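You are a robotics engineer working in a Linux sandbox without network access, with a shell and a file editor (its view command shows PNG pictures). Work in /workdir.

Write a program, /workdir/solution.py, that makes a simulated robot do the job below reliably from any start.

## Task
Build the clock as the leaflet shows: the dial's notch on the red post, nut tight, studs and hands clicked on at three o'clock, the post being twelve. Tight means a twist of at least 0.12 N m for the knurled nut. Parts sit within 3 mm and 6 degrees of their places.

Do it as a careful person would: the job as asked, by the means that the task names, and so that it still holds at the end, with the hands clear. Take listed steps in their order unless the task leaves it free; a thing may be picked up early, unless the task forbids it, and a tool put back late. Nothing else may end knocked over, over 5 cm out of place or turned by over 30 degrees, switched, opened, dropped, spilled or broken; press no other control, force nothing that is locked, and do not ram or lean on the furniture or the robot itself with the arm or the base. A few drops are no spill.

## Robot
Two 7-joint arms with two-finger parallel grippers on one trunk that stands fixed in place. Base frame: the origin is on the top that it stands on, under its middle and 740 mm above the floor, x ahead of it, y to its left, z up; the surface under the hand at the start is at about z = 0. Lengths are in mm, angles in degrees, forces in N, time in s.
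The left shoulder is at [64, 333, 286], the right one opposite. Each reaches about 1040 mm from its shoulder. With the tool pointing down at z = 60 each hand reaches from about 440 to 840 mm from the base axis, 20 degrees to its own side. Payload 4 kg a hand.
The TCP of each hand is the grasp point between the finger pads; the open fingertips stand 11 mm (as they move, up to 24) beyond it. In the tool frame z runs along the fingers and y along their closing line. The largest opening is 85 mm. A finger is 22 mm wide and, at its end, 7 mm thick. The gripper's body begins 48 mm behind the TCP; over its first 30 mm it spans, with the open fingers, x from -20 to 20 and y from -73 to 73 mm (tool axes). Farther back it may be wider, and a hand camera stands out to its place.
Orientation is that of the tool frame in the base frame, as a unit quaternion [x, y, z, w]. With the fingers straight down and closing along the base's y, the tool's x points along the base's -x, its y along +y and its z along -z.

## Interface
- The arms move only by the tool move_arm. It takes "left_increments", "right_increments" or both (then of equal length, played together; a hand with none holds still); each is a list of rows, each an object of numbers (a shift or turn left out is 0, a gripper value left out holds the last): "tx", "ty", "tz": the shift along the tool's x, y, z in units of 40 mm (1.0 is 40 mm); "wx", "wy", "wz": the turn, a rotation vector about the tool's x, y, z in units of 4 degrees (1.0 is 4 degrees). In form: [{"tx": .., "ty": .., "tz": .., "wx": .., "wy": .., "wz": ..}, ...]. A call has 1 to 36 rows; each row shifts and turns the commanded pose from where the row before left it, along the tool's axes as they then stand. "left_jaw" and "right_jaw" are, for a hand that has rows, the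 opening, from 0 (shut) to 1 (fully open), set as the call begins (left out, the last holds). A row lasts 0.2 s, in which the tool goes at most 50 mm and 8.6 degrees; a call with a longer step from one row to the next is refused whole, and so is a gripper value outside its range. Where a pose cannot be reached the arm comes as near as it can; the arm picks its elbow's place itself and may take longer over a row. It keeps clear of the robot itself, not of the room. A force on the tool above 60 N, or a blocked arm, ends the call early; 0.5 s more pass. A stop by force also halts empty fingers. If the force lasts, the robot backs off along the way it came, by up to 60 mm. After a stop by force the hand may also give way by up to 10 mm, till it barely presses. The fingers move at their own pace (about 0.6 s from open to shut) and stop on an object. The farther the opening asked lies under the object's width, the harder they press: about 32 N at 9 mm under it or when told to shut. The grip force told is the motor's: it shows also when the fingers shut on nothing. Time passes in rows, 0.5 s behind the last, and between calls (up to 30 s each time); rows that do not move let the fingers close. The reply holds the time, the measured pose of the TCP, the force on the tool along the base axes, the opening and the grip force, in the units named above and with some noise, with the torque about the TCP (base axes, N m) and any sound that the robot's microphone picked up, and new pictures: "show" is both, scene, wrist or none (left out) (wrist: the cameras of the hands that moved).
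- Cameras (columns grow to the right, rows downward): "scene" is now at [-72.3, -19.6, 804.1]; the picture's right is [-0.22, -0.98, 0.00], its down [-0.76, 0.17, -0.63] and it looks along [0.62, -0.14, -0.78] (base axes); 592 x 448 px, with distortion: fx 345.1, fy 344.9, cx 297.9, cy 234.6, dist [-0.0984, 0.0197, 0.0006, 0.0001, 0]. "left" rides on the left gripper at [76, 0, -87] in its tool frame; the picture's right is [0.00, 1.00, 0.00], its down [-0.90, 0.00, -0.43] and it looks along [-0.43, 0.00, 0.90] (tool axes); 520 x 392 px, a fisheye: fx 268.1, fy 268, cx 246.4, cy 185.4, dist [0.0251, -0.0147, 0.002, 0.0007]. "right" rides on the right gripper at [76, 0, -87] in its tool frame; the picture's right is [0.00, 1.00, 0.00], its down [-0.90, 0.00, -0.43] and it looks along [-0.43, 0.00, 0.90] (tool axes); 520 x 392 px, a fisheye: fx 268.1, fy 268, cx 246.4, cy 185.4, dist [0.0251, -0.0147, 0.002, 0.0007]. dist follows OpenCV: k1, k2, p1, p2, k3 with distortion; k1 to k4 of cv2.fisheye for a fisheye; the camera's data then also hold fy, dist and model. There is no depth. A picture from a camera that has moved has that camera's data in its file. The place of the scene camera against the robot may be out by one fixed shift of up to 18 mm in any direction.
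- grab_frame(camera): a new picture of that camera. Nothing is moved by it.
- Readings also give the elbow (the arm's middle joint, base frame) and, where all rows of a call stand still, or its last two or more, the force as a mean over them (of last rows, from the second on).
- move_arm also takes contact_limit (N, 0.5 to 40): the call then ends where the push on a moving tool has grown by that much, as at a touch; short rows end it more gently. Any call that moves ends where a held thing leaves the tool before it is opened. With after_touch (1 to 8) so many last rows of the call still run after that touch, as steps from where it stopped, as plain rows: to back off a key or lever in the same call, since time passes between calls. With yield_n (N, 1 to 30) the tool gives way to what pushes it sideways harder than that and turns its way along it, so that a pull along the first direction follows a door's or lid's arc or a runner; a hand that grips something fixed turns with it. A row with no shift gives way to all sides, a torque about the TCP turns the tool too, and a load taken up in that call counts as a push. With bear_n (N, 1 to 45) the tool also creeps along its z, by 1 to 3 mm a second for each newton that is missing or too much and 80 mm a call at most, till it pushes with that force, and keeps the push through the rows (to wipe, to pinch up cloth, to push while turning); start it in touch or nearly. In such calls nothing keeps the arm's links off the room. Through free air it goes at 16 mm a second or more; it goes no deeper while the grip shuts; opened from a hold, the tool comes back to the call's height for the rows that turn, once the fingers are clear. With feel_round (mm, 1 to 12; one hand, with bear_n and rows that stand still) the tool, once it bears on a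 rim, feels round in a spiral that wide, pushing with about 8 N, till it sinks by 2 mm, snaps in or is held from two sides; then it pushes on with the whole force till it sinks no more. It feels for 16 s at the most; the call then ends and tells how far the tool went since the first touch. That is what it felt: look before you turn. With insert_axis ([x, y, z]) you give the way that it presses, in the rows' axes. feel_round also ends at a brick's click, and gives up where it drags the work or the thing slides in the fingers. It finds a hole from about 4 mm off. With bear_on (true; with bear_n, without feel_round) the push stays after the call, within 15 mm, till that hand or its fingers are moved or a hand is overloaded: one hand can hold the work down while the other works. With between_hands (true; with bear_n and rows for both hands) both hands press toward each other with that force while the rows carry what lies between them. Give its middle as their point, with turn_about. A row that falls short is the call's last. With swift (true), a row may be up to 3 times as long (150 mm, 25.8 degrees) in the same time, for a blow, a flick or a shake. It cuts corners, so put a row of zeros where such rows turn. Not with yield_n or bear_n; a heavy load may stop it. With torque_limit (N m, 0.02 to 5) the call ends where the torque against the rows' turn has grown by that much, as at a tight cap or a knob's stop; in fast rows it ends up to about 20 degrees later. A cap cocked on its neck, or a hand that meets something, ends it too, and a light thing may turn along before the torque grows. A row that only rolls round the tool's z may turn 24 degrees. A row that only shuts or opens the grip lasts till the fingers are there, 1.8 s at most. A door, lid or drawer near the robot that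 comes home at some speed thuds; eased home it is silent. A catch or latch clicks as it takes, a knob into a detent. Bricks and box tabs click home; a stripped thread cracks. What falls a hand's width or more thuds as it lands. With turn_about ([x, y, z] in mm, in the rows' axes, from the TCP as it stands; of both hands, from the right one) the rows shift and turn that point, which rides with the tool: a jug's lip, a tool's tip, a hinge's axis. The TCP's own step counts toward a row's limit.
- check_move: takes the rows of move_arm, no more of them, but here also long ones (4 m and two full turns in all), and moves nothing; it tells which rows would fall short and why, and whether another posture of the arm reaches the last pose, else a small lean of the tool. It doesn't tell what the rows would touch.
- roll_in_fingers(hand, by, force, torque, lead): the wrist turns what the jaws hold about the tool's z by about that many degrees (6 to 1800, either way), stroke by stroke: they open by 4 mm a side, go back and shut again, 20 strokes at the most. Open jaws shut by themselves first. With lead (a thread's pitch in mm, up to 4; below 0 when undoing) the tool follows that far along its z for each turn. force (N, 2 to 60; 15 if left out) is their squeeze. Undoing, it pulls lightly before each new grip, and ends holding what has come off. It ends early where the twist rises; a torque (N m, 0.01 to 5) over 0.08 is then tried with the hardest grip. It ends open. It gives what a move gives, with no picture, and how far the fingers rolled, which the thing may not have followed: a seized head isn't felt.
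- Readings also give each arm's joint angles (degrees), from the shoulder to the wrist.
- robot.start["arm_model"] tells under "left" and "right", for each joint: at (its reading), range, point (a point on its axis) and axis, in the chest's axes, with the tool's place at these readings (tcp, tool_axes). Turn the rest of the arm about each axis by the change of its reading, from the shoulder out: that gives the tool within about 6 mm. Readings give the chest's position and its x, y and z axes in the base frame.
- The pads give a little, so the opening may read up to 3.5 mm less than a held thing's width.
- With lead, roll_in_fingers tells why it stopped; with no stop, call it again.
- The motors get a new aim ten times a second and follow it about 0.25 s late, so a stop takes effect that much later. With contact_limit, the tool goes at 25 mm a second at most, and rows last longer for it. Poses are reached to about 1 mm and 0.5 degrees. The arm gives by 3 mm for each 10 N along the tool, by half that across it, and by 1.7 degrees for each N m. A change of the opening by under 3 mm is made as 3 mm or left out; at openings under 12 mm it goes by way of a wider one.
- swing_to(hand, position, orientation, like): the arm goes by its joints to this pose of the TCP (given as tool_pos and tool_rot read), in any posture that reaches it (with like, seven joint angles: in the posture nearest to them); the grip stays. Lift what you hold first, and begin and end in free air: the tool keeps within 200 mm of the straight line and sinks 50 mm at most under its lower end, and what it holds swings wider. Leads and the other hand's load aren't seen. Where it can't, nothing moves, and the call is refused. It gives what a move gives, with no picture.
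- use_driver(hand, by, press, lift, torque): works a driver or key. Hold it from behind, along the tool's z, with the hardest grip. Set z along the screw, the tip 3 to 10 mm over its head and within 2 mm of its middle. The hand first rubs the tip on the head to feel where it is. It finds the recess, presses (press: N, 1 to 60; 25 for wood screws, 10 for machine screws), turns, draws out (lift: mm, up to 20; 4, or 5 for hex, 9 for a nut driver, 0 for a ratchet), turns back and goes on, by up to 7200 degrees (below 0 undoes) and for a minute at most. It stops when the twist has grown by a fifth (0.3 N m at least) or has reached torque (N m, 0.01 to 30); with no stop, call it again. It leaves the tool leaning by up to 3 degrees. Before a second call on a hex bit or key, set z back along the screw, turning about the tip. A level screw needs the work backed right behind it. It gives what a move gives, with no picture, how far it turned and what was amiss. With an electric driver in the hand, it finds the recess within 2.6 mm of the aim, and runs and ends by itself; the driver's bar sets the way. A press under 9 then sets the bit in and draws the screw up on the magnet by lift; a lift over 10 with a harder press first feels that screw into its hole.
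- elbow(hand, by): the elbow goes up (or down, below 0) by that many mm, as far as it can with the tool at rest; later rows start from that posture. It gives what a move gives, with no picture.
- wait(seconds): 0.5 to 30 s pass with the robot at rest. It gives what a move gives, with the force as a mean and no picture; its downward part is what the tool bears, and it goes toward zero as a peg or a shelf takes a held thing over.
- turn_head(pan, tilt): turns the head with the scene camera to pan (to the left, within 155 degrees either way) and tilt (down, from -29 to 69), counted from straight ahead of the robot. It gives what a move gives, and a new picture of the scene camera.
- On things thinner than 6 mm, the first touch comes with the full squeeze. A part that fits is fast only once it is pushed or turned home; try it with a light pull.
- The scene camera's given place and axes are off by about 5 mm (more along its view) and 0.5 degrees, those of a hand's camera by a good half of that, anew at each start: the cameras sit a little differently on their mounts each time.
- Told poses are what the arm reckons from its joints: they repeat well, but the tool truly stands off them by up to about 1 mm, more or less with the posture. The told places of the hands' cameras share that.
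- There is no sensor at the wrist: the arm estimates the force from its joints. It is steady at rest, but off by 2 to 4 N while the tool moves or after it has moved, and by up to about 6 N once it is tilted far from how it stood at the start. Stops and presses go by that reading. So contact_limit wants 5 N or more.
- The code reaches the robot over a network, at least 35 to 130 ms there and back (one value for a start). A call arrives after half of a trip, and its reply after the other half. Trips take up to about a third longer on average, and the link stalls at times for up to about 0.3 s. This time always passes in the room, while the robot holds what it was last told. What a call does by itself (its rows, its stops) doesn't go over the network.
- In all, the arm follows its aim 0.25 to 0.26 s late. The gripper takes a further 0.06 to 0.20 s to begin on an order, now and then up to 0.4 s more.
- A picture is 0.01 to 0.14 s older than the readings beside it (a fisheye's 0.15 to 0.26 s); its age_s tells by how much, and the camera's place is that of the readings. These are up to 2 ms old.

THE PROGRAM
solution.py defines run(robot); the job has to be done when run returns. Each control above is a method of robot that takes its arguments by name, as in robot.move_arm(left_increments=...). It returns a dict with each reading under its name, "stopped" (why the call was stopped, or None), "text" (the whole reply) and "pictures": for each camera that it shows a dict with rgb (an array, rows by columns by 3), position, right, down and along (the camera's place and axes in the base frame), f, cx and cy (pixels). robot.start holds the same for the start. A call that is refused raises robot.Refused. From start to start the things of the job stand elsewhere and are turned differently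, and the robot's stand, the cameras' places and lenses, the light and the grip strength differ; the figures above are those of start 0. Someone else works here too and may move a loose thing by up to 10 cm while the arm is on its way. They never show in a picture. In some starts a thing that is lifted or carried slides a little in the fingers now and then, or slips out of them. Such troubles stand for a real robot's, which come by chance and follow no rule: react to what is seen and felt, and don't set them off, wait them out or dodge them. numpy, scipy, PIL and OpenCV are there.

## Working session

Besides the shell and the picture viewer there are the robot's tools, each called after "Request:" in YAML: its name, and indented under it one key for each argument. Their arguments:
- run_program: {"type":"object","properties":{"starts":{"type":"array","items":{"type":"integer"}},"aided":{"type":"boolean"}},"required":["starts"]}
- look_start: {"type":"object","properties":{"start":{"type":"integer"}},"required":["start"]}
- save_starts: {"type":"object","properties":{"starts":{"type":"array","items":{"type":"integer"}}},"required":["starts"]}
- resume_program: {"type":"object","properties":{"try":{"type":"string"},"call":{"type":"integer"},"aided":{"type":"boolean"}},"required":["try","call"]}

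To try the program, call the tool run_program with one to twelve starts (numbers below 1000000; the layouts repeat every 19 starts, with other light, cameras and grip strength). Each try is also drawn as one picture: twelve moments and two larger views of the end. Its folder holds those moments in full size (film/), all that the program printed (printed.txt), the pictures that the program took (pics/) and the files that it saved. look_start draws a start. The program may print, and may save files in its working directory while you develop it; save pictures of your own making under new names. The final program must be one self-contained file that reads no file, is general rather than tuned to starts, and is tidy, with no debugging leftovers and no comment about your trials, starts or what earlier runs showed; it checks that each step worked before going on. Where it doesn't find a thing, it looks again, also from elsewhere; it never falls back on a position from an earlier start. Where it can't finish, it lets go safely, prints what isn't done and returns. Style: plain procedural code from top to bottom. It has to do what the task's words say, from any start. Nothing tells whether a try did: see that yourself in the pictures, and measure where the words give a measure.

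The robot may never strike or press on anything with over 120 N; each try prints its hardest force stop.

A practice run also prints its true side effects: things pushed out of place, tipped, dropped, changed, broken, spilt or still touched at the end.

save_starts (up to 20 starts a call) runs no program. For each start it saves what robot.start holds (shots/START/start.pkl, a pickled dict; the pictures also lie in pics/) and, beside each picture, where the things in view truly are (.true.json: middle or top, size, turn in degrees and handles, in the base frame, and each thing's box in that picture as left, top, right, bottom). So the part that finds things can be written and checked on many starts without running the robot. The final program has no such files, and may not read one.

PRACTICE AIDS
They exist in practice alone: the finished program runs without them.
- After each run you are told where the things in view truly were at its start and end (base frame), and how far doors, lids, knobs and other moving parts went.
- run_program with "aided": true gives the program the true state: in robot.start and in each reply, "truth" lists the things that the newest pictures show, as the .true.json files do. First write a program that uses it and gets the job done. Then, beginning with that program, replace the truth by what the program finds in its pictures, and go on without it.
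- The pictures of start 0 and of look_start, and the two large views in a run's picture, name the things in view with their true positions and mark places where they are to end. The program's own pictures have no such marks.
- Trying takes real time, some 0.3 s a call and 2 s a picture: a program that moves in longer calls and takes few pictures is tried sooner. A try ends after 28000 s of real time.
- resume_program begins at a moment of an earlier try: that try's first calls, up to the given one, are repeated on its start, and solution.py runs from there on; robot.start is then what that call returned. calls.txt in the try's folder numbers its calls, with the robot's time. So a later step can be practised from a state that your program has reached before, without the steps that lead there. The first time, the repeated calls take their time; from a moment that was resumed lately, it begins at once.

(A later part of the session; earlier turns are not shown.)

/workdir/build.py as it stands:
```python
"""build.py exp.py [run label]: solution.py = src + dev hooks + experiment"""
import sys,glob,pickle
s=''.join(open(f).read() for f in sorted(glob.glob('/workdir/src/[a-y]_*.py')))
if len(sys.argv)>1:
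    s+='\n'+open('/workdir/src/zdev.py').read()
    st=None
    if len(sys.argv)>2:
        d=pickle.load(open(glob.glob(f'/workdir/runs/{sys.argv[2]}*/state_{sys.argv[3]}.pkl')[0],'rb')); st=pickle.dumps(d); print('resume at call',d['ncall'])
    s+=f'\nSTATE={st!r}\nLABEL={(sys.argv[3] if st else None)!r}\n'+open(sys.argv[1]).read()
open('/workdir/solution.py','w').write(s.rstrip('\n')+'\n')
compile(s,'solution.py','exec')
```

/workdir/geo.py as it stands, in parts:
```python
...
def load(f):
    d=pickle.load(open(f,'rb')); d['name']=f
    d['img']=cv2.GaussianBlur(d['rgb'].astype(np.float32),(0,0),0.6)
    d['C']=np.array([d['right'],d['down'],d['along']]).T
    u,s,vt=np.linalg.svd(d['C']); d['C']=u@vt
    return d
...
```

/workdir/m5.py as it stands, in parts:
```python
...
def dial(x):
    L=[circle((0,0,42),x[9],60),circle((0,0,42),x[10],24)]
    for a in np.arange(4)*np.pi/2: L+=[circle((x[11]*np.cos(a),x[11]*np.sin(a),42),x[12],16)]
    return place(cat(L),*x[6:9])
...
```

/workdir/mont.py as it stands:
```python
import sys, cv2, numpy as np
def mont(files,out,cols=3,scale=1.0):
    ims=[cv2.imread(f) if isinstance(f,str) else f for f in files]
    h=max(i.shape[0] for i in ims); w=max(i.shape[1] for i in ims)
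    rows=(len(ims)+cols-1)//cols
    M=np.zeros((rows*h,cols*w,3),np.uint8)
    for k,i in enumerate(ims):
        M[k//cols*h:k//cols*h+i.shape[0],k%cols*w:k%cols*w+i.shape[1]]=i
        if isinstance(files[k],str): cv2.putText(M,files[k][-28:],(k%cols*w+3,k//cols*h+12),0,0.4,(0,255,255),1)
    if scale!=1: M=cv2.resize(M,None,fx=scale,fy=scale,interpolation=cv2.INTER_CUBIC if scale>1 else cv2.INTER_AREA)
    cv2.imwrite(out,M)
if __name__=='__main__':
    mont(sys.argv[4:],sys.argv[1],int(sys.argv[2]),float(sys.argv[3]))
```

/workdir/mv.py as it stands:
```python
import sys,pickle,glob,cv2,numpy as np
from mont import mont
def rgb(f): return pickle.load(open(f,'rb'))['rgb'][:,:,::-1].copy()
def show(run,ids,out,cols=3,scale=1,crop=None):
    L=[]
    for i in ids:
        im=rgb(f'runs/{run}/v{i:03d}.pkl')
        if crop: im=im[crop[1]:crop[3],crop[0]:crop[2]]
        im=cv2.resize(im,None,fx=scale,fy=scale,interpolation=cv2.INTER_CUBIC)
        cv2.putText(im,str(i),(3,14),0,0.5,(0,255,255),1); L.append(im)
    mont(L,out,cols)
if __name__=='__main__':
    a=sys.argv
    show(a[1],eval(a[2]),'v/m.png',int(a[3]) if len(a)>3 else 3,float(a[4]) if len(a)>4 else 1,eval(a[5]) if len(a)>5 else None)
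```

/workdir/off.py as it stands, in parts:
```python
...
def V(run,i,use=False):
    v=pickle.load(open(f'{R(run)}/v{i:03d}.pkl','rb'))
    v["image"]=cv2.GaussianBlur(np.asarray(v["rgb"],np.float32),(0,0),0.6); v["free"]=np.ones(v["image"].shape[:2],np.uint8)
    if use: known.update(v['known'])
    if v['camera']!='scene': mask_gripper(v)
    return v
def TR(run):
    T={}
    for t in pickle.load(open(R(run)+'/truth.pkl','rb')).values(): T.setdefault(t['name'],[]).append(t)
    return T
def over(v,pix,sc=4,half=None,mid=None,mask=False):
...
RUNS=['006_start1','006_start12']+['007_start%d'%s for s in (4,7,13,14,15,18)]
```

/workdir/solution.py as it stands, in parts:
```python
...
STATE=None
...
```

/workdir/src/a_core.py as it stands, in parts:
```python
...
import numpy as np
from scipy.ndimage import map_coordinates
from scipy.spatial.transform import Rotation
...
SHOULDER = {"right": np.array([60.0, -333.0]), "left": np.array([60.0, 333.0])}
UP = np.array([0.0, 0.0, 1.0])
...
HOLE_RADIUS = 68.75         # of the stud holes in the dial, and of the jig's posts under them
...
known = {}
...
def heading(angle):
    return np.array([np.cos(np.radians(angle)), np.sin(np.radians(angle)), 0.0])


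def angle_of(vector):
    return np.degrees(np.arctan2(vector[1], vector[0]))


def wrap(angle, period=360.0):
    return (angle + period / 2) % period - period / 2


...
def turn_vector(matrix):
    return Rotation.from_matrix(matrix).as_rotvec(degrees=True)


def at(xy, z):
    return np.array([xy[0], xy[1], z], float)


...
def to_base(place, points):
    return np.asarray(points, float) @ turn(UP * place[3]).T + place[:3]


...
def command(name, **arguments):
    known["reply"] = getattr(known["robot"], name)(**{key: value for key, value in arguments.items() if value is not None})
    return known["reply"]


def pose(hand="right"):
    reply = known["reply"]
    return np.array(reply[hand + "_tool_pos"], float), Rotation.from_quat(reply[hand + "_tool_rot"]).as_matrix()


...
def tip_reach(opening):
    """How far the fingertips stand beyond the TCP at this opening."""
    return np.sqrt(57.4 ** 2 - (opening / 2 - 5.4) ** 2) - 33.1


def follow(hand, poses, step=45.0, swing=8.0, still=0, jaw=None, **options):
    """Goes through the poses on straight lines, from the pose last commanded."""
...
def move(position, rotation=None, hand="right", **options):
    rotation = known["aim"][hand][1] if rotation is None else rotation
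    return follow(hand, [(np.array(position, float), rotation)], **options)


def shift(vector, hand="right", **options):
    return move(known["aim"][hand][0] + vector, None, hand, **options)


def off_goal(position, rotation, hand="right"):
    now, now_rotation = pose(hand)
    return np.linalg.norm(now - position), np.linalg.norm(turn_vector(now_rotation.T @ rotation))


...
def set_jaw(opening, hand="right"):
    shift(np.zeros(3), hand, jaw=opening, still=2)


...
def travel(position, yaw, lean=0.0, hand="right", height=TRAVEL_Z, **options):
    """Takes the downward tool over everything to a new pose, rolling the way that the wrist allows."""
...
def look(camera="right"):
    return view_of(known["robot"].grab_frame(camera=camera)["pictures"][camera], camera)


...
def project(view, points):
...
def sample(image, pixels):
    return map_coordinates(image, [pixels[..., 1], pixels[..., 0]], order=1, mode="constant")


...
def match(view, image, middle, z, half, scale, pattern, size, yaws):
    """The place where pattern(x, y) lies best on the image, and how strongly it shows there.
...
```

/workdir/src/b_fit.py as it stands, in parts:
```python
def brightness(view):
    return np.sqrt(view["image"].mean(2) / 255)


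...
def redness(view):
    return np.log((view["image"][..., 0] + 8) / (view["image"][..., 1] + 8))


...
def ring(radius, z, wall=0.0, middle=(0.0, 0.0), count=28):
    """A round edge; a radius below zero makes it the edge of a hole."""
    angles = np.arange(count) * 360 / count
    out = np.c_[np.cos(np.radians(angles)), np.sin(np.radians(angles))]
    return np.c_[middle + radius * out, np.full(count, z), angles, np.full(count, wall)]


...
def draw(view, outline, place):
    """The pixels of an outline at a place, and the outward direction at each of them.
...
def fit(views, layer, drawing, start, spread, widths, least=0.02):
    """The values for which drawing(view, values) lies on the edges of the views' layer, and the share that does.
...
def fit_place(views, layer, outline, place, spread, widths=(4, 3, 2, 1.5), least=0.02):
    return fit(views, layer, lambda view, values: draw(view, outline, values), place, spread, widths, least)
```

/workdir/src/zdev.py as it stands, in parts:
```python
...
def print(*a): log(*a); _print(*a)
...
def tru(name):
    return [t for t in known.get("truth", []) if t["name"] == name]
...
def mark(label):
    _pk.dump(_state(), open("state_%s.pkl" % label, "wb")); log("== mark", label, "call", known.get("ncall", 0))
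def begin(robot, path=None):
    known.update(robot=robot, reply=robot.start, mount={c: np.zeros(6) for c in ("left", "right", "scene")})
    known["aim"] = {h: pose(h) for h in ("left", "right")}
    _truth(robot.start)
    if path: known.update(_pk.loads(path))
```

```bash
cd /workdir && sed -n '/mark jig/,$p' runs/008_start0/log.txt | cut -c1-260; python mv.py 008_start0 "range(8,24)" 4 1.8 "(125,60,375,280)"
```

```text
== mark jig call 13
   [14] t26 {right: 15} p[441.7, -113.7, 176.8] e[ 0.2 -0.5  0.8] F[1.0, 1.3, -0.6] g85.1  
   [15] pic 7 right ['run', '<module>']
   [16] t30 {right: 15} p[527.1, -117.2, 95.2] e[ 0.1 -0.2  0.2] F[-0.1, 1.2, 1.5] g85.1  
   [17] pic 8 right ['run', '<module>']
[ 527.19 -117.77    6.    -41.19] 0.75 {'name': 'clock movement', 'centre': [527.0, -117.0, 30.0], 'size': [56.0, 56.0, 48.0], 'yaw': -41.0, 'tilt': 0, 'foot_top_z': [6.0, 55.0]}
   [18] t31 {right: 3, right_jaw: 0.82} p[527.1, -117.2, 95.2] e[ 0.1 -0.2  0.2] F[-0.1, 1.2, 1.5] g69.9  
   [19] t32 {right: 4} p[527.4, -118.6, 54.5] e[ 0.2 -0.8  0.3] F[0.7, 0.8, 0.6] g69.9  
   [20] t34 {right: 2, cl: 12} p[527.1, -118.1, 41.8] e[ 0.1 -1.2 -0. ] F[0.0, -0.1, 0.8] g69.9  
   [21] t34 {right: 1, cl: 12} p[527.6, -117.5, 35.0] e[ 0.5 -0.9  0.8] F[-0.3, 0.1, 0.4] g69.9  
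   [22] t36 {right: 3, right_jaw: 0.55} p[527.8, -117.0, 35.0] e[ 0.7 -0.4  0.8] F[-0.5, 0.0, 0.3] g55.9  
   [23] t37 {right: 3} p[527.8, -117.0, 35.0] e[ 0.7 -0.4  0.8] F[-0.4, 0.0, 0.3] g55.9  
   [24] pic 9 right ['grab', 'run']
   [25] t39 {right: 6} p[527.8, -117.4, 75.2] e[ 0.7 -0.8  1. ] F[0.9, 0.6, -0.3] g55.9  
   [26] pic 10 right ['grab', 'run']
held [ 0.03  0.41 29.  ] 55.9
   [27] t42 {right: 11} p[588.6, -326.0, 100.7] e[ 0.5 -1.3  0.7] F[-0.4, 0.4, 0.1] g55.9  
   [28] pic 11 right ['run', '<module>']
   [29] t43 {right: 2} p[588.8, -325.9, 88.3] e[ 0.7 -1.2  0.3] F[-0.6, 0.2, 0.1] g55.9  
   [30] t44 {right: 1, cl: 12} p[587.4, -324.5, 81.2] e[-0.1 -1.   0.5] F[0.2, -0.1, -1.0] g55.9  
   [31] t45 {right: 1, cl: 12} p[588.6, -324.5, 74.0] e[ 0.4 -0.7  0.5] F[-0.2, -0.2, 0.3] g55.9  
   [32] t47 {right: 8, cl: 6} p[588.3, -324.5, 70.2] e[ 0.1 -0.7  7.7] F[-1.1, -0.5, -0.5] g55.9 stopped in row 7 (right hand): the force on the tool changed by as much as was asked; the commanded pose now lies on the row's line, as far along as the tool got {
seat [0.17 0.22 5.2 ]
   [33] t48 {right: 3, right_jaw: 0.8} p[588.2, -324.5, 70.1] e[-0.1  0.  -0.1] F[-0.7, -0.4, -0.9] g68.1  
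   [34] t50 {right: 4, right_jaw: 0.8} p[588.0, -324.3, 120.3] e[-0.3  0.2  0.1] F[0.4, -0.6, -0.2] g68.1  
   [35] pic 12 right ['run', '<module>']
shaft [-0.32  1.01 36.    0.24] 0.7142857142857143
   [36] t53 {right: 14, right_jaw: 1.0} p[588.1, -325.5, 119.5] e[ 0.2 -0.5 -0.5] F[-1.3, -0.4, 1.7] g84.9  
   [37] pic 13 right ['run', '<module>']
shaft [ 1.24  1.03 36.    0.18] 0.7142857142857143
shaft [ 0.49  0.32 34.94  0.38] 0.75
== mark movement call 37
   [38] t60 {right: 29, right_jaw: 0.4} p[498.0, -68.9, 75.2] e[0.  0.1 0.2] F[0.7, 0.4, 0.3] g34.5  
   [39] pic 14 right ['run', '<module>']
(array([499.58, -68.76,  16.  ,   0.  ]), 0.575)
   [40] t63 {right: 14} p[498.3, -69.3, 75.6] e[ 0.3 -0.3  0.6] F[0.3, 1.2, 0.3] g34.5  
   [41] pic 15 right ['run', '<module>']
(array([499.65, -69.84,  16.  ,   0.  ]), 0.625)
[499.02 -69.25  14.56   0.  ] 0.6875
   [42] t64 {right: 2} p[499.5, -69.7, 57.1] e[ 0.5 -0.4  0. ] F[-0.5, 0.3, 1.0] g34.5  
   [43] t65 {right: 2, cl: 12} p[498.7, -68.7, 45.1] e[0.2 0.1 0. ] F[-1.0, -0.2, 0.9] g34.5  
   [44] t66 {right: 1, cl: 12} p[499.2, -69.8, 36.9] e[ 0.3 -0.4 -0.2] F[-0.7, -0.2, 0.4] g34.5  
   [45] t68 {right: 3, right_jaw: 0.24} p[499.0, -69.6, 37.2] e[ 0.1 -0.2  0.1] F[-0.8, -0.1, 0.2] g22.1  
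   [46] t69 {right: 3} p[499.0, -69.5, 37.2] e[ 0.1 -0.1  0.1] F[-0.9, -0.1, 0.2] g22.1  
   [47] pic 16 right ['grab', 'run']
   [48] t71 {right: 7} p[499.2, -69.7, 77.4] e[ 0.3 -0.3  0.3] F[-0.6, 0.8, -0.7] g22.1  
   [49] pic 17 right ['grab', 'run']
held [-0.53 -0.3  22.34] 22.1
   [50] t74 {right: 12} p[588.7, -326.0, 119.0] e[ 0.2 -0.7 -0.3] F[-1.1, -0.1, 1.1] g22.1  
   [51] pic 18 right ['run', '<module>']
   [52] t75 {right: 1} p[588.9, -325.6, 113.8] e[ 0.4 -0.3 -0.5] F[-1.0, -0.1, 1.2] g22.1  
   [53] t76 {right: 1, cl: 12} p[588.3, -325.5, 108.2] e[ 0.2 -0.5 -0.7] F[-0.9, 0.2, 0.8] g22.1  
   [54] t77 {right: 1, cl: 12} p[588.3, -324.8, 102.2] e[-0.   0.  -0.8] F[-0.9, 0.6, 0.7] g22.1  
   [55] t78 {right: 1, cl: 12} p[588.8, -326.2, 99.2] e[ 0.3 -0.9  0. ] F[-0.8, 0.7, 0.0] g22.1  
   [56] t78 {right: 1, cl: 12} p[588.0, -324.5, 93.5] e[-0.2 -0.1 -0.8] F[-0.8, 0.8, -0.5] g22.1  
   [57] pic 19 right ['run', '<module>']
   [58] t82 {right: 12, cl: 6} p[588.5, -324.2, 77.2] e[ 0.3  0.2 -0.1] F[-0.7, -0.6, 1.2] g22.1  
seat [-0.01  1.11  2.86]
   [59] pic 20 right ['run', '<module>']
   [60] t83 {right: 3, right_jaw: 0.4} p[588.5, -324.2, 77.1] e[ 0.3  0.2 -0.2] F[-0.6, -0.5, 1.2] g34.5  
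   [61] t84 {right: 4} p[588.8, -324.9, 127.8] e[ 0.6 -0.5  0.5] F[-0.4, -0.6, 0.3] g34.5  
   [62] pic 21 right ['run', '<module>']
[{'name': 'rubber washer', 'centre': [588.0, -324.0, 54.0], 'size': [22.0, 22.0, 2.0], 'yaw': 134.0, 'tilt': 0, 'foot_top_z': [53.0, 55.0]}] [{'name': 'clock movement', 'centre': [588.0, -324.0, 60.0], 'size': [56.0, 56.0, 48.0], 'yaw': -46.0, 'tilt': 0, 'foot
== mark rubber call 62Traceback (most recent call last):
  File "/workdir/mv.py", line 14, in <module>
    show(a[1],eval(a[2]),'v/m.png',int(a[3]) if len(a)>3 else 3,float(a[4]) if len(a)>4 else 1,eval(a[5]) if len(a)>5 else None)
    ~~~~^^^^^^^^^^^^^^^^^^^^^^^^^^^^^^^^^^^^^^^^^^^^^^^^^^^^^^^^^^^^^^^^^^^^^^^^^^^^^^^^^^^^^^^^^^^^^^^^^^^^^^^^^^^^^^^^^^^^^^^^
  File "/workdir/mv.py", line 7, in show
    im=rgb(f'runs/{run}/v{i:03d}.pkl')
  File "/workdir/mv.py", line 3, in rgb
    def rgb(f): return pickle.load(open(f,'rb'))['rgb'][:,:,::-1].copy()
                                   ~~~~^^^^^^^^
FileNotFoundError: [Errno 2] No such file or directory: 'runs/008_start0/v022.pkl'
```

View /workdir/v/m.png

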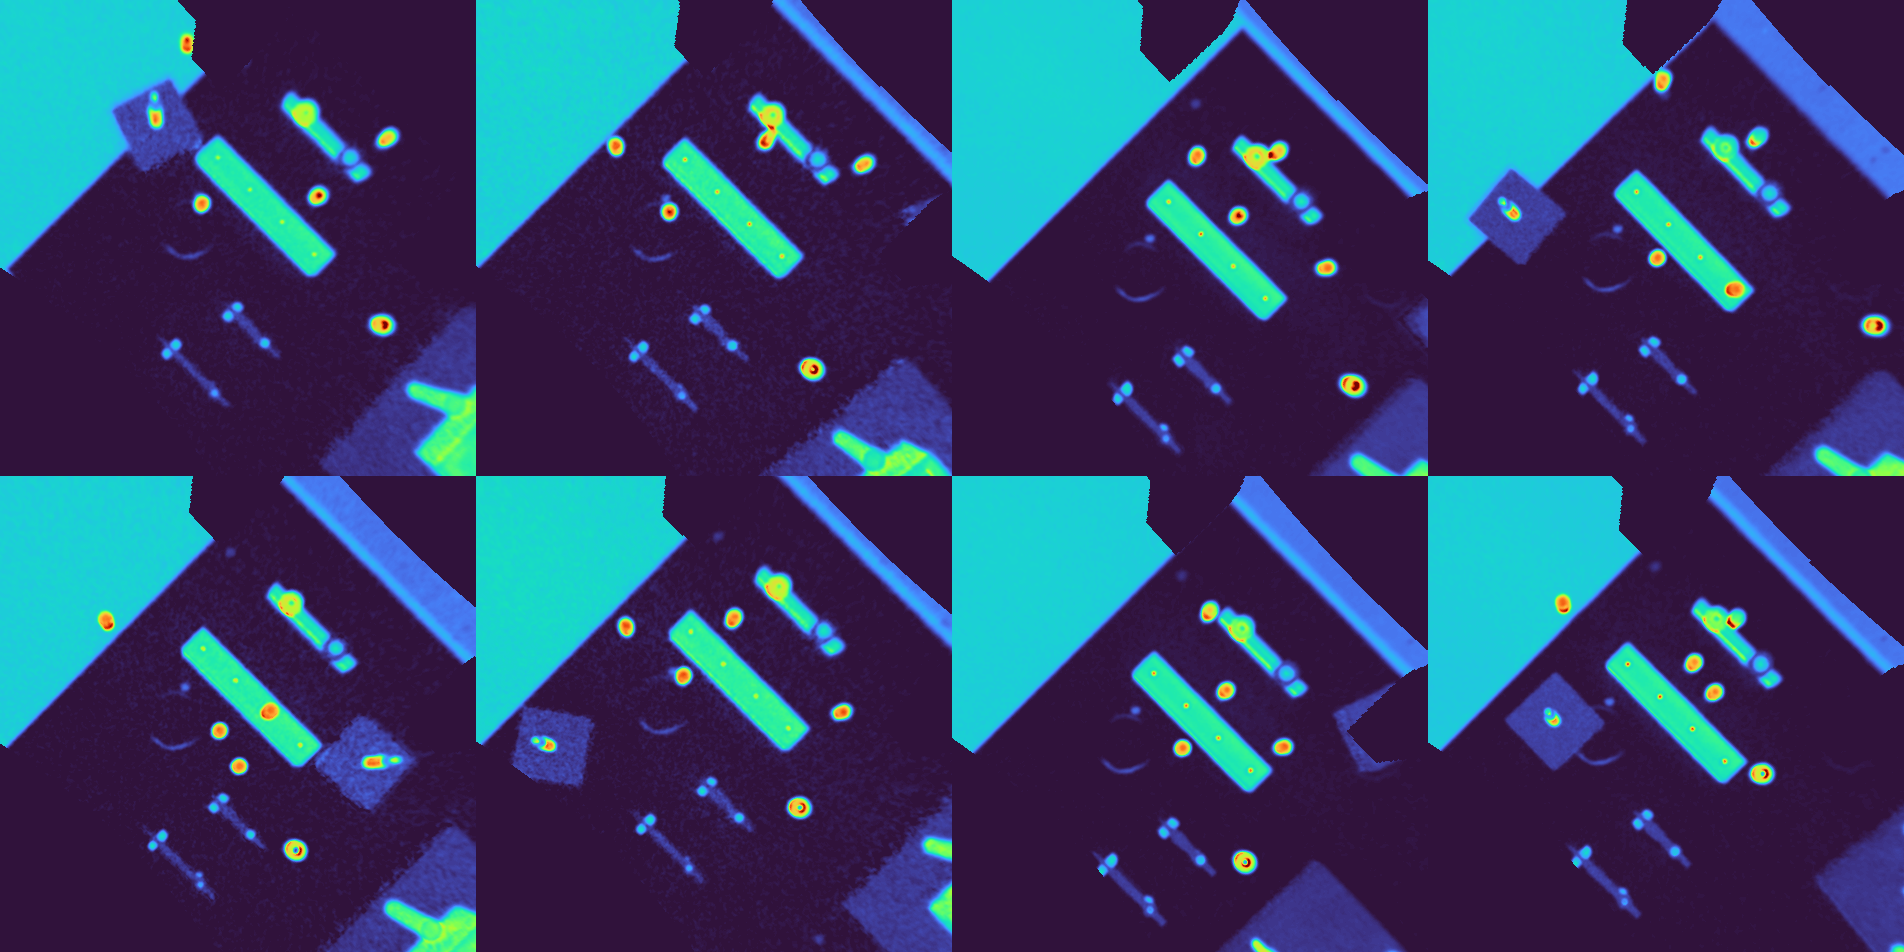

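```bash
cd /workdir && python mv.py 008_start0 "range(8,22)" 5 1.5 "(125,70,375,290)"
```

```text
(no output)
```

View /workdir/v/m.png

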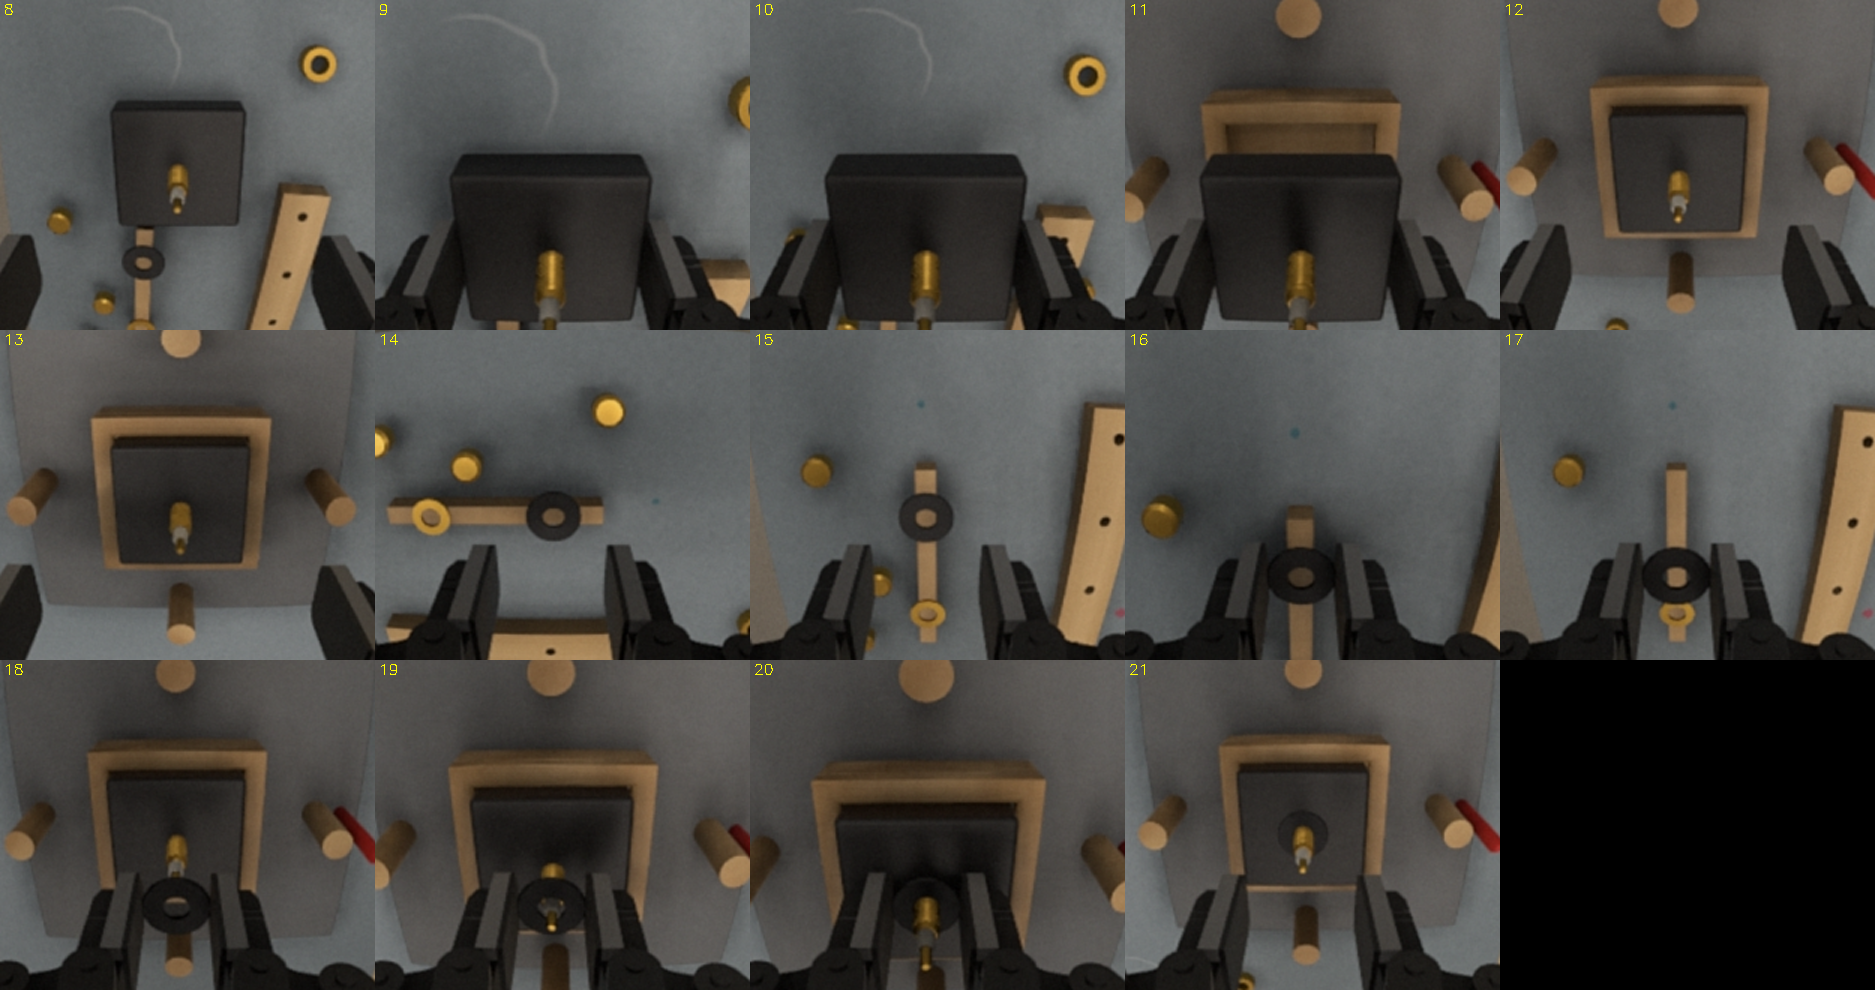

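```bash
cd /workdir && cat > e3.py <<'E'
def run(robot):
    begin(robot,STATE)
    p,R=known['aim']['right']; p=p.copy()
    def rep(tag): 
        print(tag,np.round(pose()[0]-p,1),np.round(known['aim']['right'][0]-p,1),np.round(turn_vector(pose()[1]@R.T),2),known['reply']['right_joint angles'])
    for i in range(4):
        move(p+UP*10); move(p,step=12); rep('fast')
    for i in range(3):
        move(p+UP*10); move(p,step=2); rep('slow')
    for i in range(10):
        shift([0,0.3*(1 if i<5 else -1),0]); rep('y')
    for i in range(10):
        shift([0.3*(1 if i<5 else -1),0,0]); rep('x')
    for k in range(3):
        move(p+[3*np.cos(k*2),3*np.sin(k*2),5])
        follow('right',[(p+(1.5-0.12*i)*heading(60*i),R) for i in range(12)]+[(p,R)]); rep('spiral')
    for i in range(6):
        shift([0,0,-1.5]); rep('z')
    command('wait',seconds=4); rep('wait')
E
python build.py e3.py 008 rubber
```

```text
resume at call 62
```

Request:
resume_program:
  try: "008_start0"
  call: 62
  aided: true

```text
start 0: the program ran to its end; ended at 135 s after 47 calls; force stops 0; side effects: none; picture: runs/009_start0/film.png
truly, at the start (base frame, mm): clock jig middle [583.0, -328.0, 38.0], turned 134.0 degrees; clock movement middle [527.0, -117.0, 30.0], turned -41.0 degrees; rubber washer middle [498.0, -69.0, 17.0], turned 134.0 degrees; poured dial middle [744.0, -485.0, 39.0], turned 99.0 degrees; brass washer middle [464.0, -33.0, 17.0], turned 134.0 degrees; knurled nut middle [523.0, -193.0, 10.0], turned 104.0 degrees; hour stud middle [431.0, -137.0, 13.0], turned -152.0 degrees; hour stud middle [543.0, -53.0, 13.0], turned 35.0 degrees; hour stud middle [491.0, -30.0, 13.0], turned 170.0 degrees; hour stud middle [474.0, 3.0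, 13.0], turned 62.0 degrees; hour hand middle [417.0, -204.0, 21.0], turned 134.0 degrees; minute hand middle [371.0, -236.0, 21.0], turned 44.0 degrees; leaflet middle [471.0, -609.0, 133.0], turned 138.0 degrees; clock work board middle [603.0, -309.0, 18.0], turned 134.0 degrees
truly, at the end (base frame, mm): clock jig middle [583.0, -328.0, 38.0], turned 134.0 degrees; clock movement middle [588.0, -324.0, 60.0], turned -46.0 degrees; rubber washer middle [588.0, -324.0, 54.0], turned 134.0 degrees; poured dial middle [744.0, -485.0, 39.0], turned 99.0 degrees; brass washer middle [464.0, -33.0, 17.0], turned 134.0 degrees; knurled nut middle [523.0, -193.0, 10.0], turned 104.0 degrees; hour stud middle [431.0, -137.0, 13.0], turned -152.0 degrees; hour hand middle [417.0, -204.0, 21.0], turned 134.0 degrees; minute hand middle [371.0, -236.0, 21.0], turned 44.0 degrees; clock work board middle [603.0, -309.0, 18.0], turned 134.0 degrees; leaflet middle [471.0, -609.0, 133.0], turned 138.0 degrees
0.9] [0.  1.5 0. ] [-0.06  0.15 -0.06] [-5.2, 40.0, -9.8, 84.2, 7.5, 56.3, -52.7]
y [ 0.3  1.1 -0.8] [0.  1.2 0. ] [-0.06  0.15 -0.06] [-5.2, 40.0, -9.8, 84.2, 7.5, 56.3, -52.7]
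y [ 0.3  1.1 -0.8] [0.  0.9 0. ] [-0.06  0.15 -0.06] [-5.2, 40.0, -9.8, 84.2, 7.5, 56.3, -52.7]
y [-0.  -0.1 -1. ] [0.  0.6 0. ] [-0.06  0.15 -0.06] [-5.3, 39.9, -9.8, 84.3, 7.5, 56.3, -52.6]
y [ 0.1  0.  -0.8] [0.  0.3 0. ] [-0.06  0.15 -0.06] [-5.3, 39.9, -9.8, 84.3, 7.5, 56.3, -52.6]
y [-0.   0.  -0.9] [0. 0. 0.] [-0.06  0.15 -0.06] [-5.3, 39.9, -9.8, 84.3, 7.5, 56.3, -52.6]
x [ 0.4  0.  -0.7] [0.3 0.  0. ] [-0.06  0.15 -0.06] [-5.3, 40.0, -9.8, 84.2, 7.5, 56.3, -52.6]
x [ 1.3 -0.1 -1. ] [0.6 0.  0. ] [-0.06  0.15 -0.06] [-5.3, 40.1, -9.7, 84.1, 7.5, 56.4, -52.6]
x [ 1.3 -0.1 -0.9] [0.9 0.  0. ] [-0.06  0.15 -0.06] [-5.3, 40.1, -9.7, 84.1, 7.5, 56.4, -52.6]
x [ 1.3 -0.1 -0.9] [1.2 0.  0. ] [-0.06  0.15 -0.06] [-5.3, 40.0, -9.7, 84.1, 7.5, 56.4, -52.6]
x [ 2.2 -0.2 -0.8] [1.5 0.  0. ] [-0.06  0.15 -0.06] [-5.3, 40.2, -9.7, 83.8, 7.5, 56.5, -52.5]
x [ 2.1 -0.2 -0.9] [1.2 0.  0. ] [-0.06  0.15 -0.06] [-5.3, 40.2, -9.7, 83.8, 7.5, 56.5, -52.5]
x [ 0.8  0.  -1.2] [0.9 0.  0. ] [-0.06  0.15 -0.06] [-5.3, 40.1, -9.7, 84.1, 7.5, 56.4, -52.6]
x [ 0.9  0.  -1. ] [0.6 0.  0. ] [-0.06  0.15 -0.06] [-5.3, 40.0, -9.7, 84.1, 7.5, 56.4, -52.6]
x [ 0.9  0.  -1.1] [0.3 0.  0. ] [-0.06  0.15 -0.06] [-5.3, 40.1, -9.7, 84.1, 7.5, 56.4, -52.6]
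x [ 0.9  0.  -1.1] [0. 0. 0.] [-0.06  0.15 -0.06] [-5.3, 40.1, -9.7, 84.1, 7.5, 56.4, -52.6]
spiral [ 0.2  0.1 -0.4] [0. 0. 0.] [-0.06  0.15 -0.06] [-5.2, 39.9, -9.6, 84.2, 7.4, 56.4, -52.5]
spiral [ 0.7 -0.1 -1. ] [0. 0. 0.] [-0.06  0.15 -0.06] [-5.1, 40.0, -9.5, 84.1, 7.3, 56.4, -52.4]
spiral [ 0.1 -0.6 -0.8] [0. 0. 0.] [-0.06  0.15 -0.06] [-5.1, 39.9, -9.4, 84.3, 7.2, 56.3, -52.2]
z [ 0.5 -0.9 -2. ] [ 0.   0.  -1.5] [-0.06  0.15 -0.06] [-5.1, 40.0, -9.3, 84.3, 7.2, 56.1, -52.3]
z [ 0.6 -0.8 -3.3] [ 0.  0. -3.] [-0.06  0.15 -0.06] [-5.1, 40.2, -9.3, 84.3, 7.2, 56.0, -52.3]
z [ 1.  -0.5 -5.4] [ 0.   0.  -4.5] [-0.06  0.15 -0.06] [-5.1, 40.3, -9.3, 84.4, 7.3, 55.7, -52.3]
z [ 1.  -0.7 -6.5] [ 0.  0. -6.] [-0.06  0.15 -0.06] [-5.1, 40.4, -9.3, 84.5, 7.3, 55.5, -52.3]
z [ 0.7 -0.9 -7.9] [ 0.   0.  -7.5] [-0.06  0.15 -0.06] [-5.0, 40.5, -9.2, 84.6, 7.3, 55.4, -52.3]
z [  0.8  -1.  -10.1] [ 0.  0. -9.] [-0.06  0.15 -0.06] [-5.0, 40.7, -9.2, 84.7, 7.3, 55.1, -52.3]
wait [  0.8  -1.  -10. ] [ 0.  0. -9.] [-0.06  0.15 -0.06] [-5.0, 40.7, -9.2, 84.7, 7.3, 55.1, -52.3]
```

```bash
cd /workdir && head -14 runs/009_start0/printed.txt; tail -32 runs/009_start0/texts.txt | cut -c1-300 | head -20
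```

```text
fast [ 0.5 -0.1 -0.2] [0. 0. 0.] [-0.02  0.26 -0.06] [-4.9, 39.9, -9.1, 84.1, 7.0, 56.5, -52.2]
fast [0.2 0.1 0.4] [0. 0. 0.] [-0.06  0.15 -0.06] [-4.8, 39.8, -9.0, 84.2, 6.9, 56.4, -52.1]
fast [-0.1  0.  -0.1] [0. 0. 0.] [-0.06  0.15 -0.06] [-4.8, 39.8, -8.9, 84.3, 6.8, 56.3, -52.0]
fast [-0.1  0.  -0.6] [0. 0. 0.] [-0.02  0.26 -0.06] [-4.7, 39.8, -8.7, 84.2, 6.7, 56.4, -51.9]
slow [ 0.3 -0.3 -0.4] [0. 0. 0.] [-0.06  0.15 -0.06] [-4.7, 39.8, -8.6, 84.2, 6.6, 56.4, -51.8]
slow [ 0.1 -0.2 -0.6] [0. 0. 0.] [-0.06  0.15 -0.06] [-5.4, 39.9, -9.9, 84.2, 7.6, 56.4, -52.7]
slow [ 0.2  0.1 -0.8] [0. 0. 0.] [-0.06  0.15 -0.06] [-5.3, 40.0, -9.8, 84.3, 7.5, 56.3, -52.6]
y [ 0.3  0.2 -0.6] [0.  0.3 0. ] [-0.06  0.15 -0.06] [-5.3, 39.9, -9.8, 84.3, 7.5, 56.3, -52.6]
y [ 0.3  0.2 -0.6] [0.  0.6 0. ] [-0.06  0.15 -0.06] [-5.3, 39.9, -9.8, 84.3, 7.5, 56.3, -52.6]
y [ 0.3  0.2 -0.6] [0.  0.9 0. ] [-0.06  0.15 -0.06] [-5.3, 39.9, -9.8, 84.3, 7.5, 56.3, -52.6]
y [ 0.3  1.2 -0.8] [0.  1.2 0. ] [-0.06  0.15 -0.06] [-5.2, 40.0, -9.8, 84.2, 7.5, 56.3, -52.7]
y [ 0.3  1.1 -0.9] [0.  1.5 0. ] [-0.06  0.15 -0.06] [-5.2, 40.0, -9.8, 84.2, 7.5, 56.3, -52.7]
y [ 0.3  1.1 -0.8] [0.  1.2 0. ] [-0.06  0.15 -0.06] [-5.2, 40.0, -9.8, 84.2, 7.5, 56.3, -52.7]
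y [ 0.3  1.1 -0.8] [0.  0.9 0. ] [-0.06  0.15 -0.06] [-5.2, 40.0, -9.8, 84.2, 7.5, 56.3, -52.7]
right_ft_force: [-0.1, -0.7, 0.8]
right_ft_torque: [0.11, 0.13, 0.02]
right_finger_gap: 34.5
right_grip_force: 0.0
right_joint angles: [-5.0, 40.7, -9.2, 84.7, 7.3, 55.1, -52.3]
right_elbow: [332.0, -358.9, 606.0]
right joints allow a turn about the tool's z of: [170.0, -270.0]
chest position: [0.0, 0.1, 285.9]
chest axes: [[1.0, 0.0, 0.0], [0.0, 1.0, 0.0], [0.0, 0.0, 1.0]]
head pan, tilt: [-12.5, 50.8]
[109] t: 134.8
left_tool_pos: [330.5, 219.3, 380.1]
left_tool_rot: [0.0, 1.0, -0.001, 0.0]
left_ft_force: [0.2, -0.2, -1.4]
left_mean force: [0.19, -0.22, -1.38]
left_ft_torque: [-0.02, 0.01, 0.13]
left_finger_gap: 85.1
left_grip_force: 0.0
left_joint angles: [32.3, -3.3, 9.7, 96.2, 0.5, 87.0, 157.3]
left_elbow: [42.9, 347.0, 706.1]
```

```bash
cd /workdir && cat > t3.py <<'E'
from off import *
M=pickle.load(open('mounts.pkl','rb'))
def DIAL(g): return np.vstack([ring(g[0],6,6,count=72)[2:-1]]+[ring(-g[1],6,middle=HOLE_RADIUS*heading(a)[:2],count=10) for a in (90,180,270)])
ims=[]
for run in RUNS:
    known['mount']['right']=M[run]; T=TR(run); t=T['poured dial'][0]
    v=V(run,2)
    p,s=match(v,brightness(v),v['tool'][0],42,450,4,lambda x,y:2*(np.hypot(x,y)<80)-(np.hypot(x,y)<104)*1-(np.hypot(x,y)<62),108,[0])
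    p[2]=36
    v=V(run,11)
    p,q=fit_place([v],brightness,ring(85,6,6,count=72),p,[10,10,0,0],(14,8,4))
    a=np.arange(360); pts=np.array([at(p,42)+r*heading(x) for r in (76,78,80,82) for x in a])
    red=sample(redness(v),project(v,pts)).reshape(4,-1).mean(0); red=np.convolve(np.tile(red,3),np.ones(11)/11,'same')[360:720]
    p[3]=red.argmax()
    x,q=fit([v],brightness,lambda v,x:draw(v,DIAL(x[4:]),x[:4]),np.r_[p,85,4],[3,3,0,5,2,2],(4,3,2,1.5))
    print(run,round(s,2),x[:3]-t['centre'],round(wrap(x[3]-t['yaw']-90),2),round(wrap(p[3]-x[3]),1),x[4:],round(q,2),round(red.max(),2))
    if len(ims)<2: ims.append(over(v,draw(v,DIAL(x[4:]),x[:4])[0],4,115))
mont(ims,'v/m.png',2)
E
python t3.py
```

```text
006_start1 0.17 [-0.1  0.6 -3. ] -0.23 0.2 [84.93  3.7 ] 0.91 0.62
006_start12 0.18 [-0.14 -2.21 -3.  ] 0.25 -0.2 [84.8   3.61] 0.94 0.7
007_start4 0.21 [-0.53 -0.16 -3.  ] 0.06 -0.1 [84.66  3.78] 0.91 0.61
007_start7 0.19 [-0.35  0.   -3.  ] 0.36 -0.4 [84.66  3.69] 0.94 0.73
007_start13 0.17 [ 0.43 -0.63 -3.  ] 0.17 -0.2 [84.87  3.97] 0.94 0.59
007_start14 0.16 [-0.62  0.71 -3.  ] 0.27 -0.3 [84.56  3.73] 0.94 0.65
007_start15 0.19 [-0.87 -1.38 -3.  ] -0.12 0.1 [84.47  3.75] 0.96 0.69
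007_start18 0.2 [-2.62 -1.15 -3.  ] -0.07 0.1 [84.54  3.86] 0.94 0.72
```

View /workdir/v/m.png

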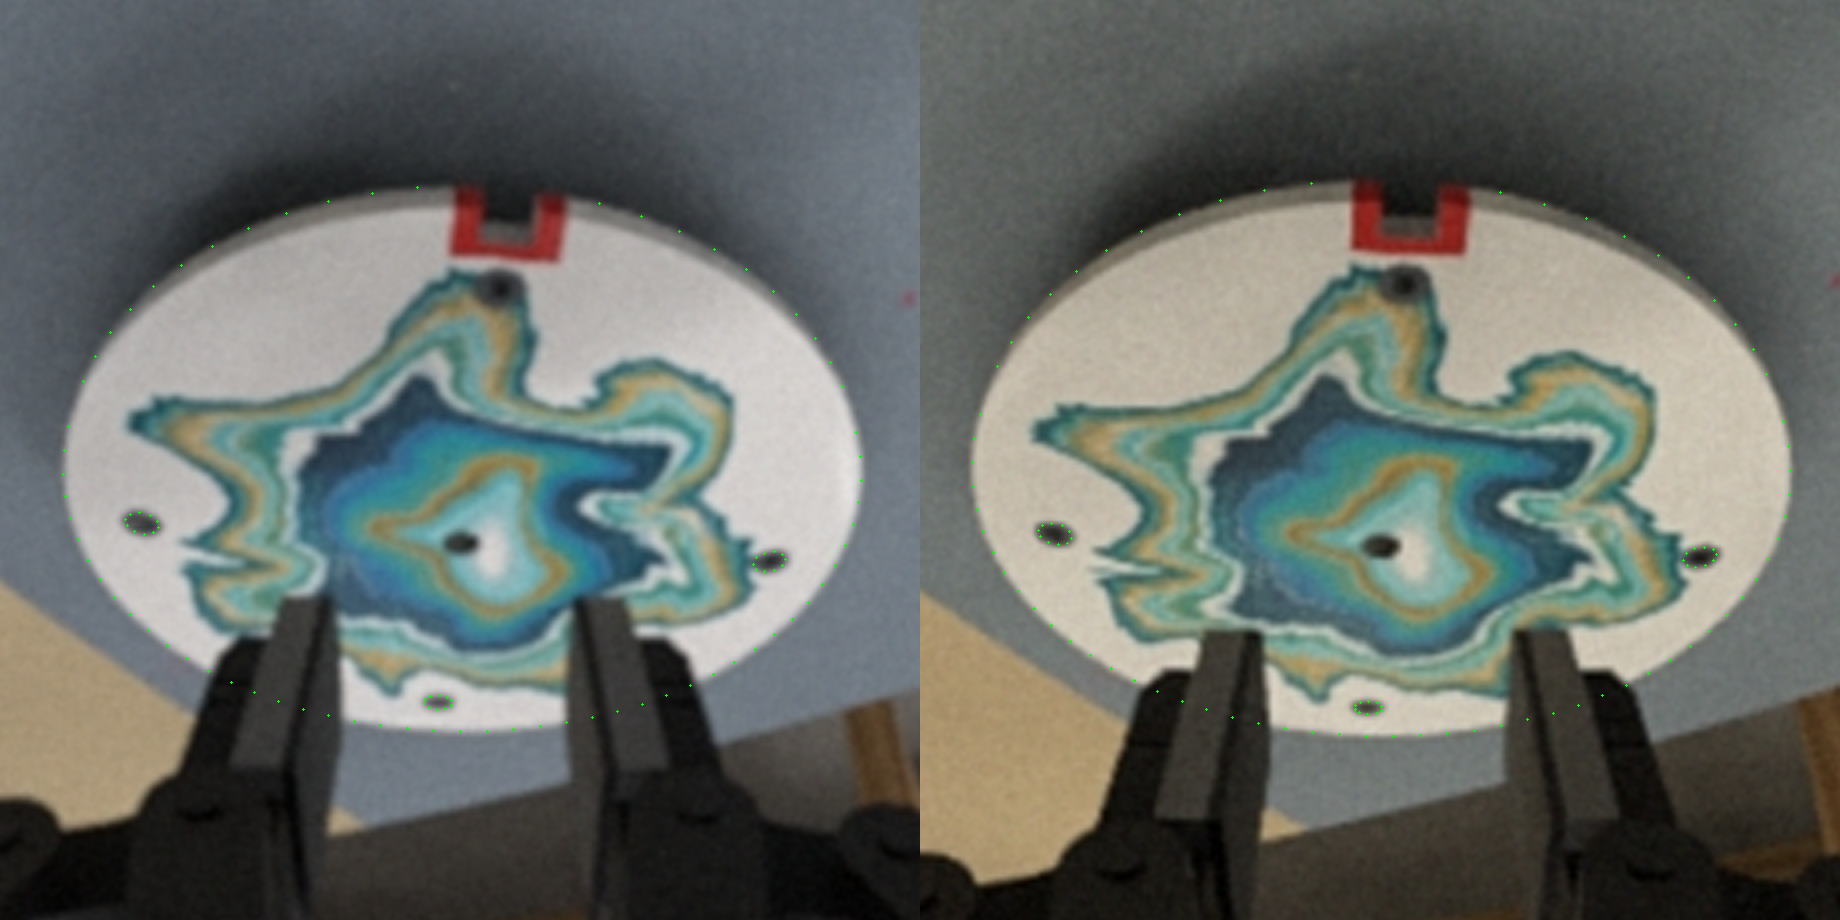

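```bash
cd /workdir && cat > src/f_dial.py <<'E'
# ---------------------------------------------------------------- the dial

DIAL = np.vstack([ring(84.7, 6, 6, count=72)[2:-1]]
                 + [ring(-3.75, 6, middle=HOLE_RADIUS * heading(a)[:2], count=10) for a in (90, 180, 270)])
PINCH_DEPTH = 20.0


def measure_dial(view, guess):
    """The dial's place, its yaw pointing to the red notch."""
    place, _ = fit_place([view], brightness, ring(84.7, 6, 6, count=72), guess, [10, 10, 0, 0], (14, 8, 4))
    ways = np.arange(360)
    rim = np.array([[at(place, place[2] + 6) + radius * heading(way) for way in ways] for radius in (76, 78, 80, 82)])
    red = uniform_filter1d(sample(redness(view), project(view, rim)).mean(0), 11, mode="wrap")
    place[3] = red.argmax()
    return fit_place([view], brightness, DIAL, place, [3, 3, 0, 5])


def pinching(way, tilt):
    """Tool pointing along way and down by tilt, one finger above the other, its camera on the left."""
    along, side = heading(way) * np.cos(np.radians(tilt)) - UP * np.sin(np.radians(tilt)), heading(way + 90)
    return np.c_[side, np.cross(along, side), along]


def wedge_gap(angle):
    """The opening at which fingers that stand at this angle to the dial touch both of its faces."""
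    return (6 + PINCH_DEPTH * np.sin(np.radians(angle))) / np.cos(np.radians(angle))


def rim_pose(dial, way, lifted, tilt):
    """The tool's pose at the near rim while the dial is tipped by lifted over the far edge of its pedestal."""
    rotation, opening = pinching(way, tilt), wedge_gap(tilt - lifted)
    corner = dial[:3] + 35 * heading(way) - 120 * pinching(way, lifted)[:, 2]
    return corner + rotation @ [0, opening / 2, PINCH_DEPTH - tip_reach(opening)], rotation


E
sed -i 's/from scipy.ndimage import map_coordinates/from scipy.ndimage import map_coordinates, uniform_filter1d/' src/a_core.py
cat > e4.py <<'E'
def snap(n='scene'):
    look('scene'); print(tru('poured dial'))
def run(robot):
    begin(robot,STATE)
    B=known['board']; J=known['jig']; S=known['shaft']
    D=to_base(B,[-225,22,30]); y=angle_of(D[:2]-SHOULDER['right'])
    y=y+30
    travel(at(D,130)-heading(y)*70,y,25,still=2,jaw=30)
    D,q=measure_dial(look(),np.r_[D,0]); print(D,q); known['dial']=D
    way=B[3]+180-25
    print(pinching(way,40)[:,1])
    travel(at(D,150)-heading(way)*120,way-90,still=1)
    p,R=rim_pose(D,way,0,40)
    follow('right',[(p-R[:,2]*45+UP*60,R),(p-R[:,2]*40,R)],jaw=wedge_gap(40)+8,still=1); print(off_goal(p-R[:,2]*40,R),known['reply']['right_joint angles'],known['reply']['right_elbow'])
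    move(p,R,step=5,contact_limit=8,still=1); look(); snap(); mark('rim')
    set_jaw(0); look(); snap()
    follow('right',[rim_pose(D,way,20*k,40-20*k) for k in np.linspace(0.1,1,10)],step=10,still=2); look(); snap()
    shift(UP*40,step=8,still=2); look(); snap(); mark('lifted')
    way2=way+wrap(J[3]-D[3]); R=pinching(way2,8); held=np.array([0,-3,85-20+tip_reach(6)])
    follow('right',[(at(D,125)-pinching(way,20)@held,pinching(way,20)),(at(S,125)-R@held,R)],step=20,swing=4,still=2); look(); snap(); print(off_goal(at(S,125)-R@held,R),known['reply']['right_joint angles'],known['reply']['right_elbow'])
    known['way2']=way2; mark('over')
E
python build.py e4.py 008 rubber
```

```text
resume at call 62
```

Request:
resume_program:
  try: "008_start0"
  call: 62
  aided: true

```text
start 0: the program ran to its end; ended at 112 s after 19 calls; force stops 0; side effects: clock dial is still touched; picture: runs/010_start0/film.png
truly, at the start (base frame, mm): clock jig middle [583.0, -328.0, 38.0], turned 134.0 degrees; clock movement middle [527.0, -117.0, 30.0], turned -41.0 degrees; rubber washer middle [498.0, -69.0, 17.0], turned 134.0 degrees; poured dial middle [744.0, -485.0, 39.0], turned 99.0 degrees; brass washer middle [464.0, -33.0, 17.0], turned 134.0 degrees; knurled nut middle [523.0, -193.0, 10.0], turned 104.0 degrees; hour stud middle [431.0, -137.0, 13.0], turned -152.0 degrees; hour stud middle [543.0, -53.0, 13.0], turned 35.0 degrees; hour stud middle [491.0, -30.0, 13.0], turned 170.0 degrees; hour stud middle [474.0, 3.0, 13.0], turned 62.0 degrees; hour hand middle [417.0, -204.0, 21.0], turned 134.0 degrees; minute hand middle [371.0, -236.0, 21.0], turned 44.0 degrees; leaflet middle [471.0, -609.0, 133.0], turned 138.0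 degrees; clock work board middle [603.0, -309.0, 18.0], turned 134.0 degrees
truly, at the end (base frame, mm): clock jig middle [583.0, -328.0, 38.0], turned 134.0 degrees; clock movement middle [588.0, -324.0, 60.0], turned -46.0 degrees; rubber washer middle [588.0, -324.0, 54.0], turned 134.0 degrees; poured dial middle [587.0, -325.0, 128.0], turned 134.0 degrees; knurled nut middle [523.0, -193.0, 10.0], turned 104.0 degrees; hour stud middle [431.0, -137.0, 13.0], turned -152.0 degrees; hour hand middle [417.0, -204.0, 21.0], turned 134.0 degrees; minute hand middle [371.0, -236.0, 21.0], turned 44.0 degrees; clock work board middle [603.0, -309.0, 18.0], turned 134.0 degrees; leaflet middle [471.0, -609.0, 133.0], turned 138.0 degrees
[ 745.04 -485.91   36.    189.28] 0.926829268292683
[ 0.21 -0.61  0.77]
(np.float64(1.109902703254678), np.float64(0.23544032147818117)) [22.1, 61.3, 10.7, 72.7, 51.0, 57.0, -30.9] [405.2, -196.2, 486.9]
[{'name': 'poured dial', 'centre': [744.0, -485.0, 39.0], 'size': [170.0, 170.0, 6.0], 'yaw': 99.0, 'tilt': 0, 'foot_top_z': [36.0, 42.0]}]
[{'name': 'poured dial', 'centre': [745.0, -486.0, 41.0], 'size': [170.0, 170.0, 6.0], 'yaw': 99.0, 'tilt': 3, 'foot_top_z': [33.0, 49.0]}]
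[{'name': 'poured dial', 'centre': [745.0, -487.0, 52.0], 'size': [170.0, 170.0, 6.0], 'yaw': 99.0, 'tilt': 19, 'foot_top_z': [17.0, 87.0]}]
[{'name': 'poured dial', 'centre': [745.0, -487.0, 91.0], 'size': [170.0, 170.0, 6.0], 'yaw': 99.0, 'tilt': 20, 'foot_top_z': [54.0, 128.0]}]
[{'name': 'poured dial', 'centre': [587.0, -325.0, 128.0], 'size': [170.0, 170.0, 6.0], 'yaw': 134.0, 'tilt': 8, 'foot_top_z': [111.0, 145.0]}]
(np.float64(0.9562604503387475), np.float64(0.0934551772219263)) [66.7, 63.0, 24.1, 129.3, 94.2, 60.8, -101.1] [214.0, 12.9, 475.0]
```

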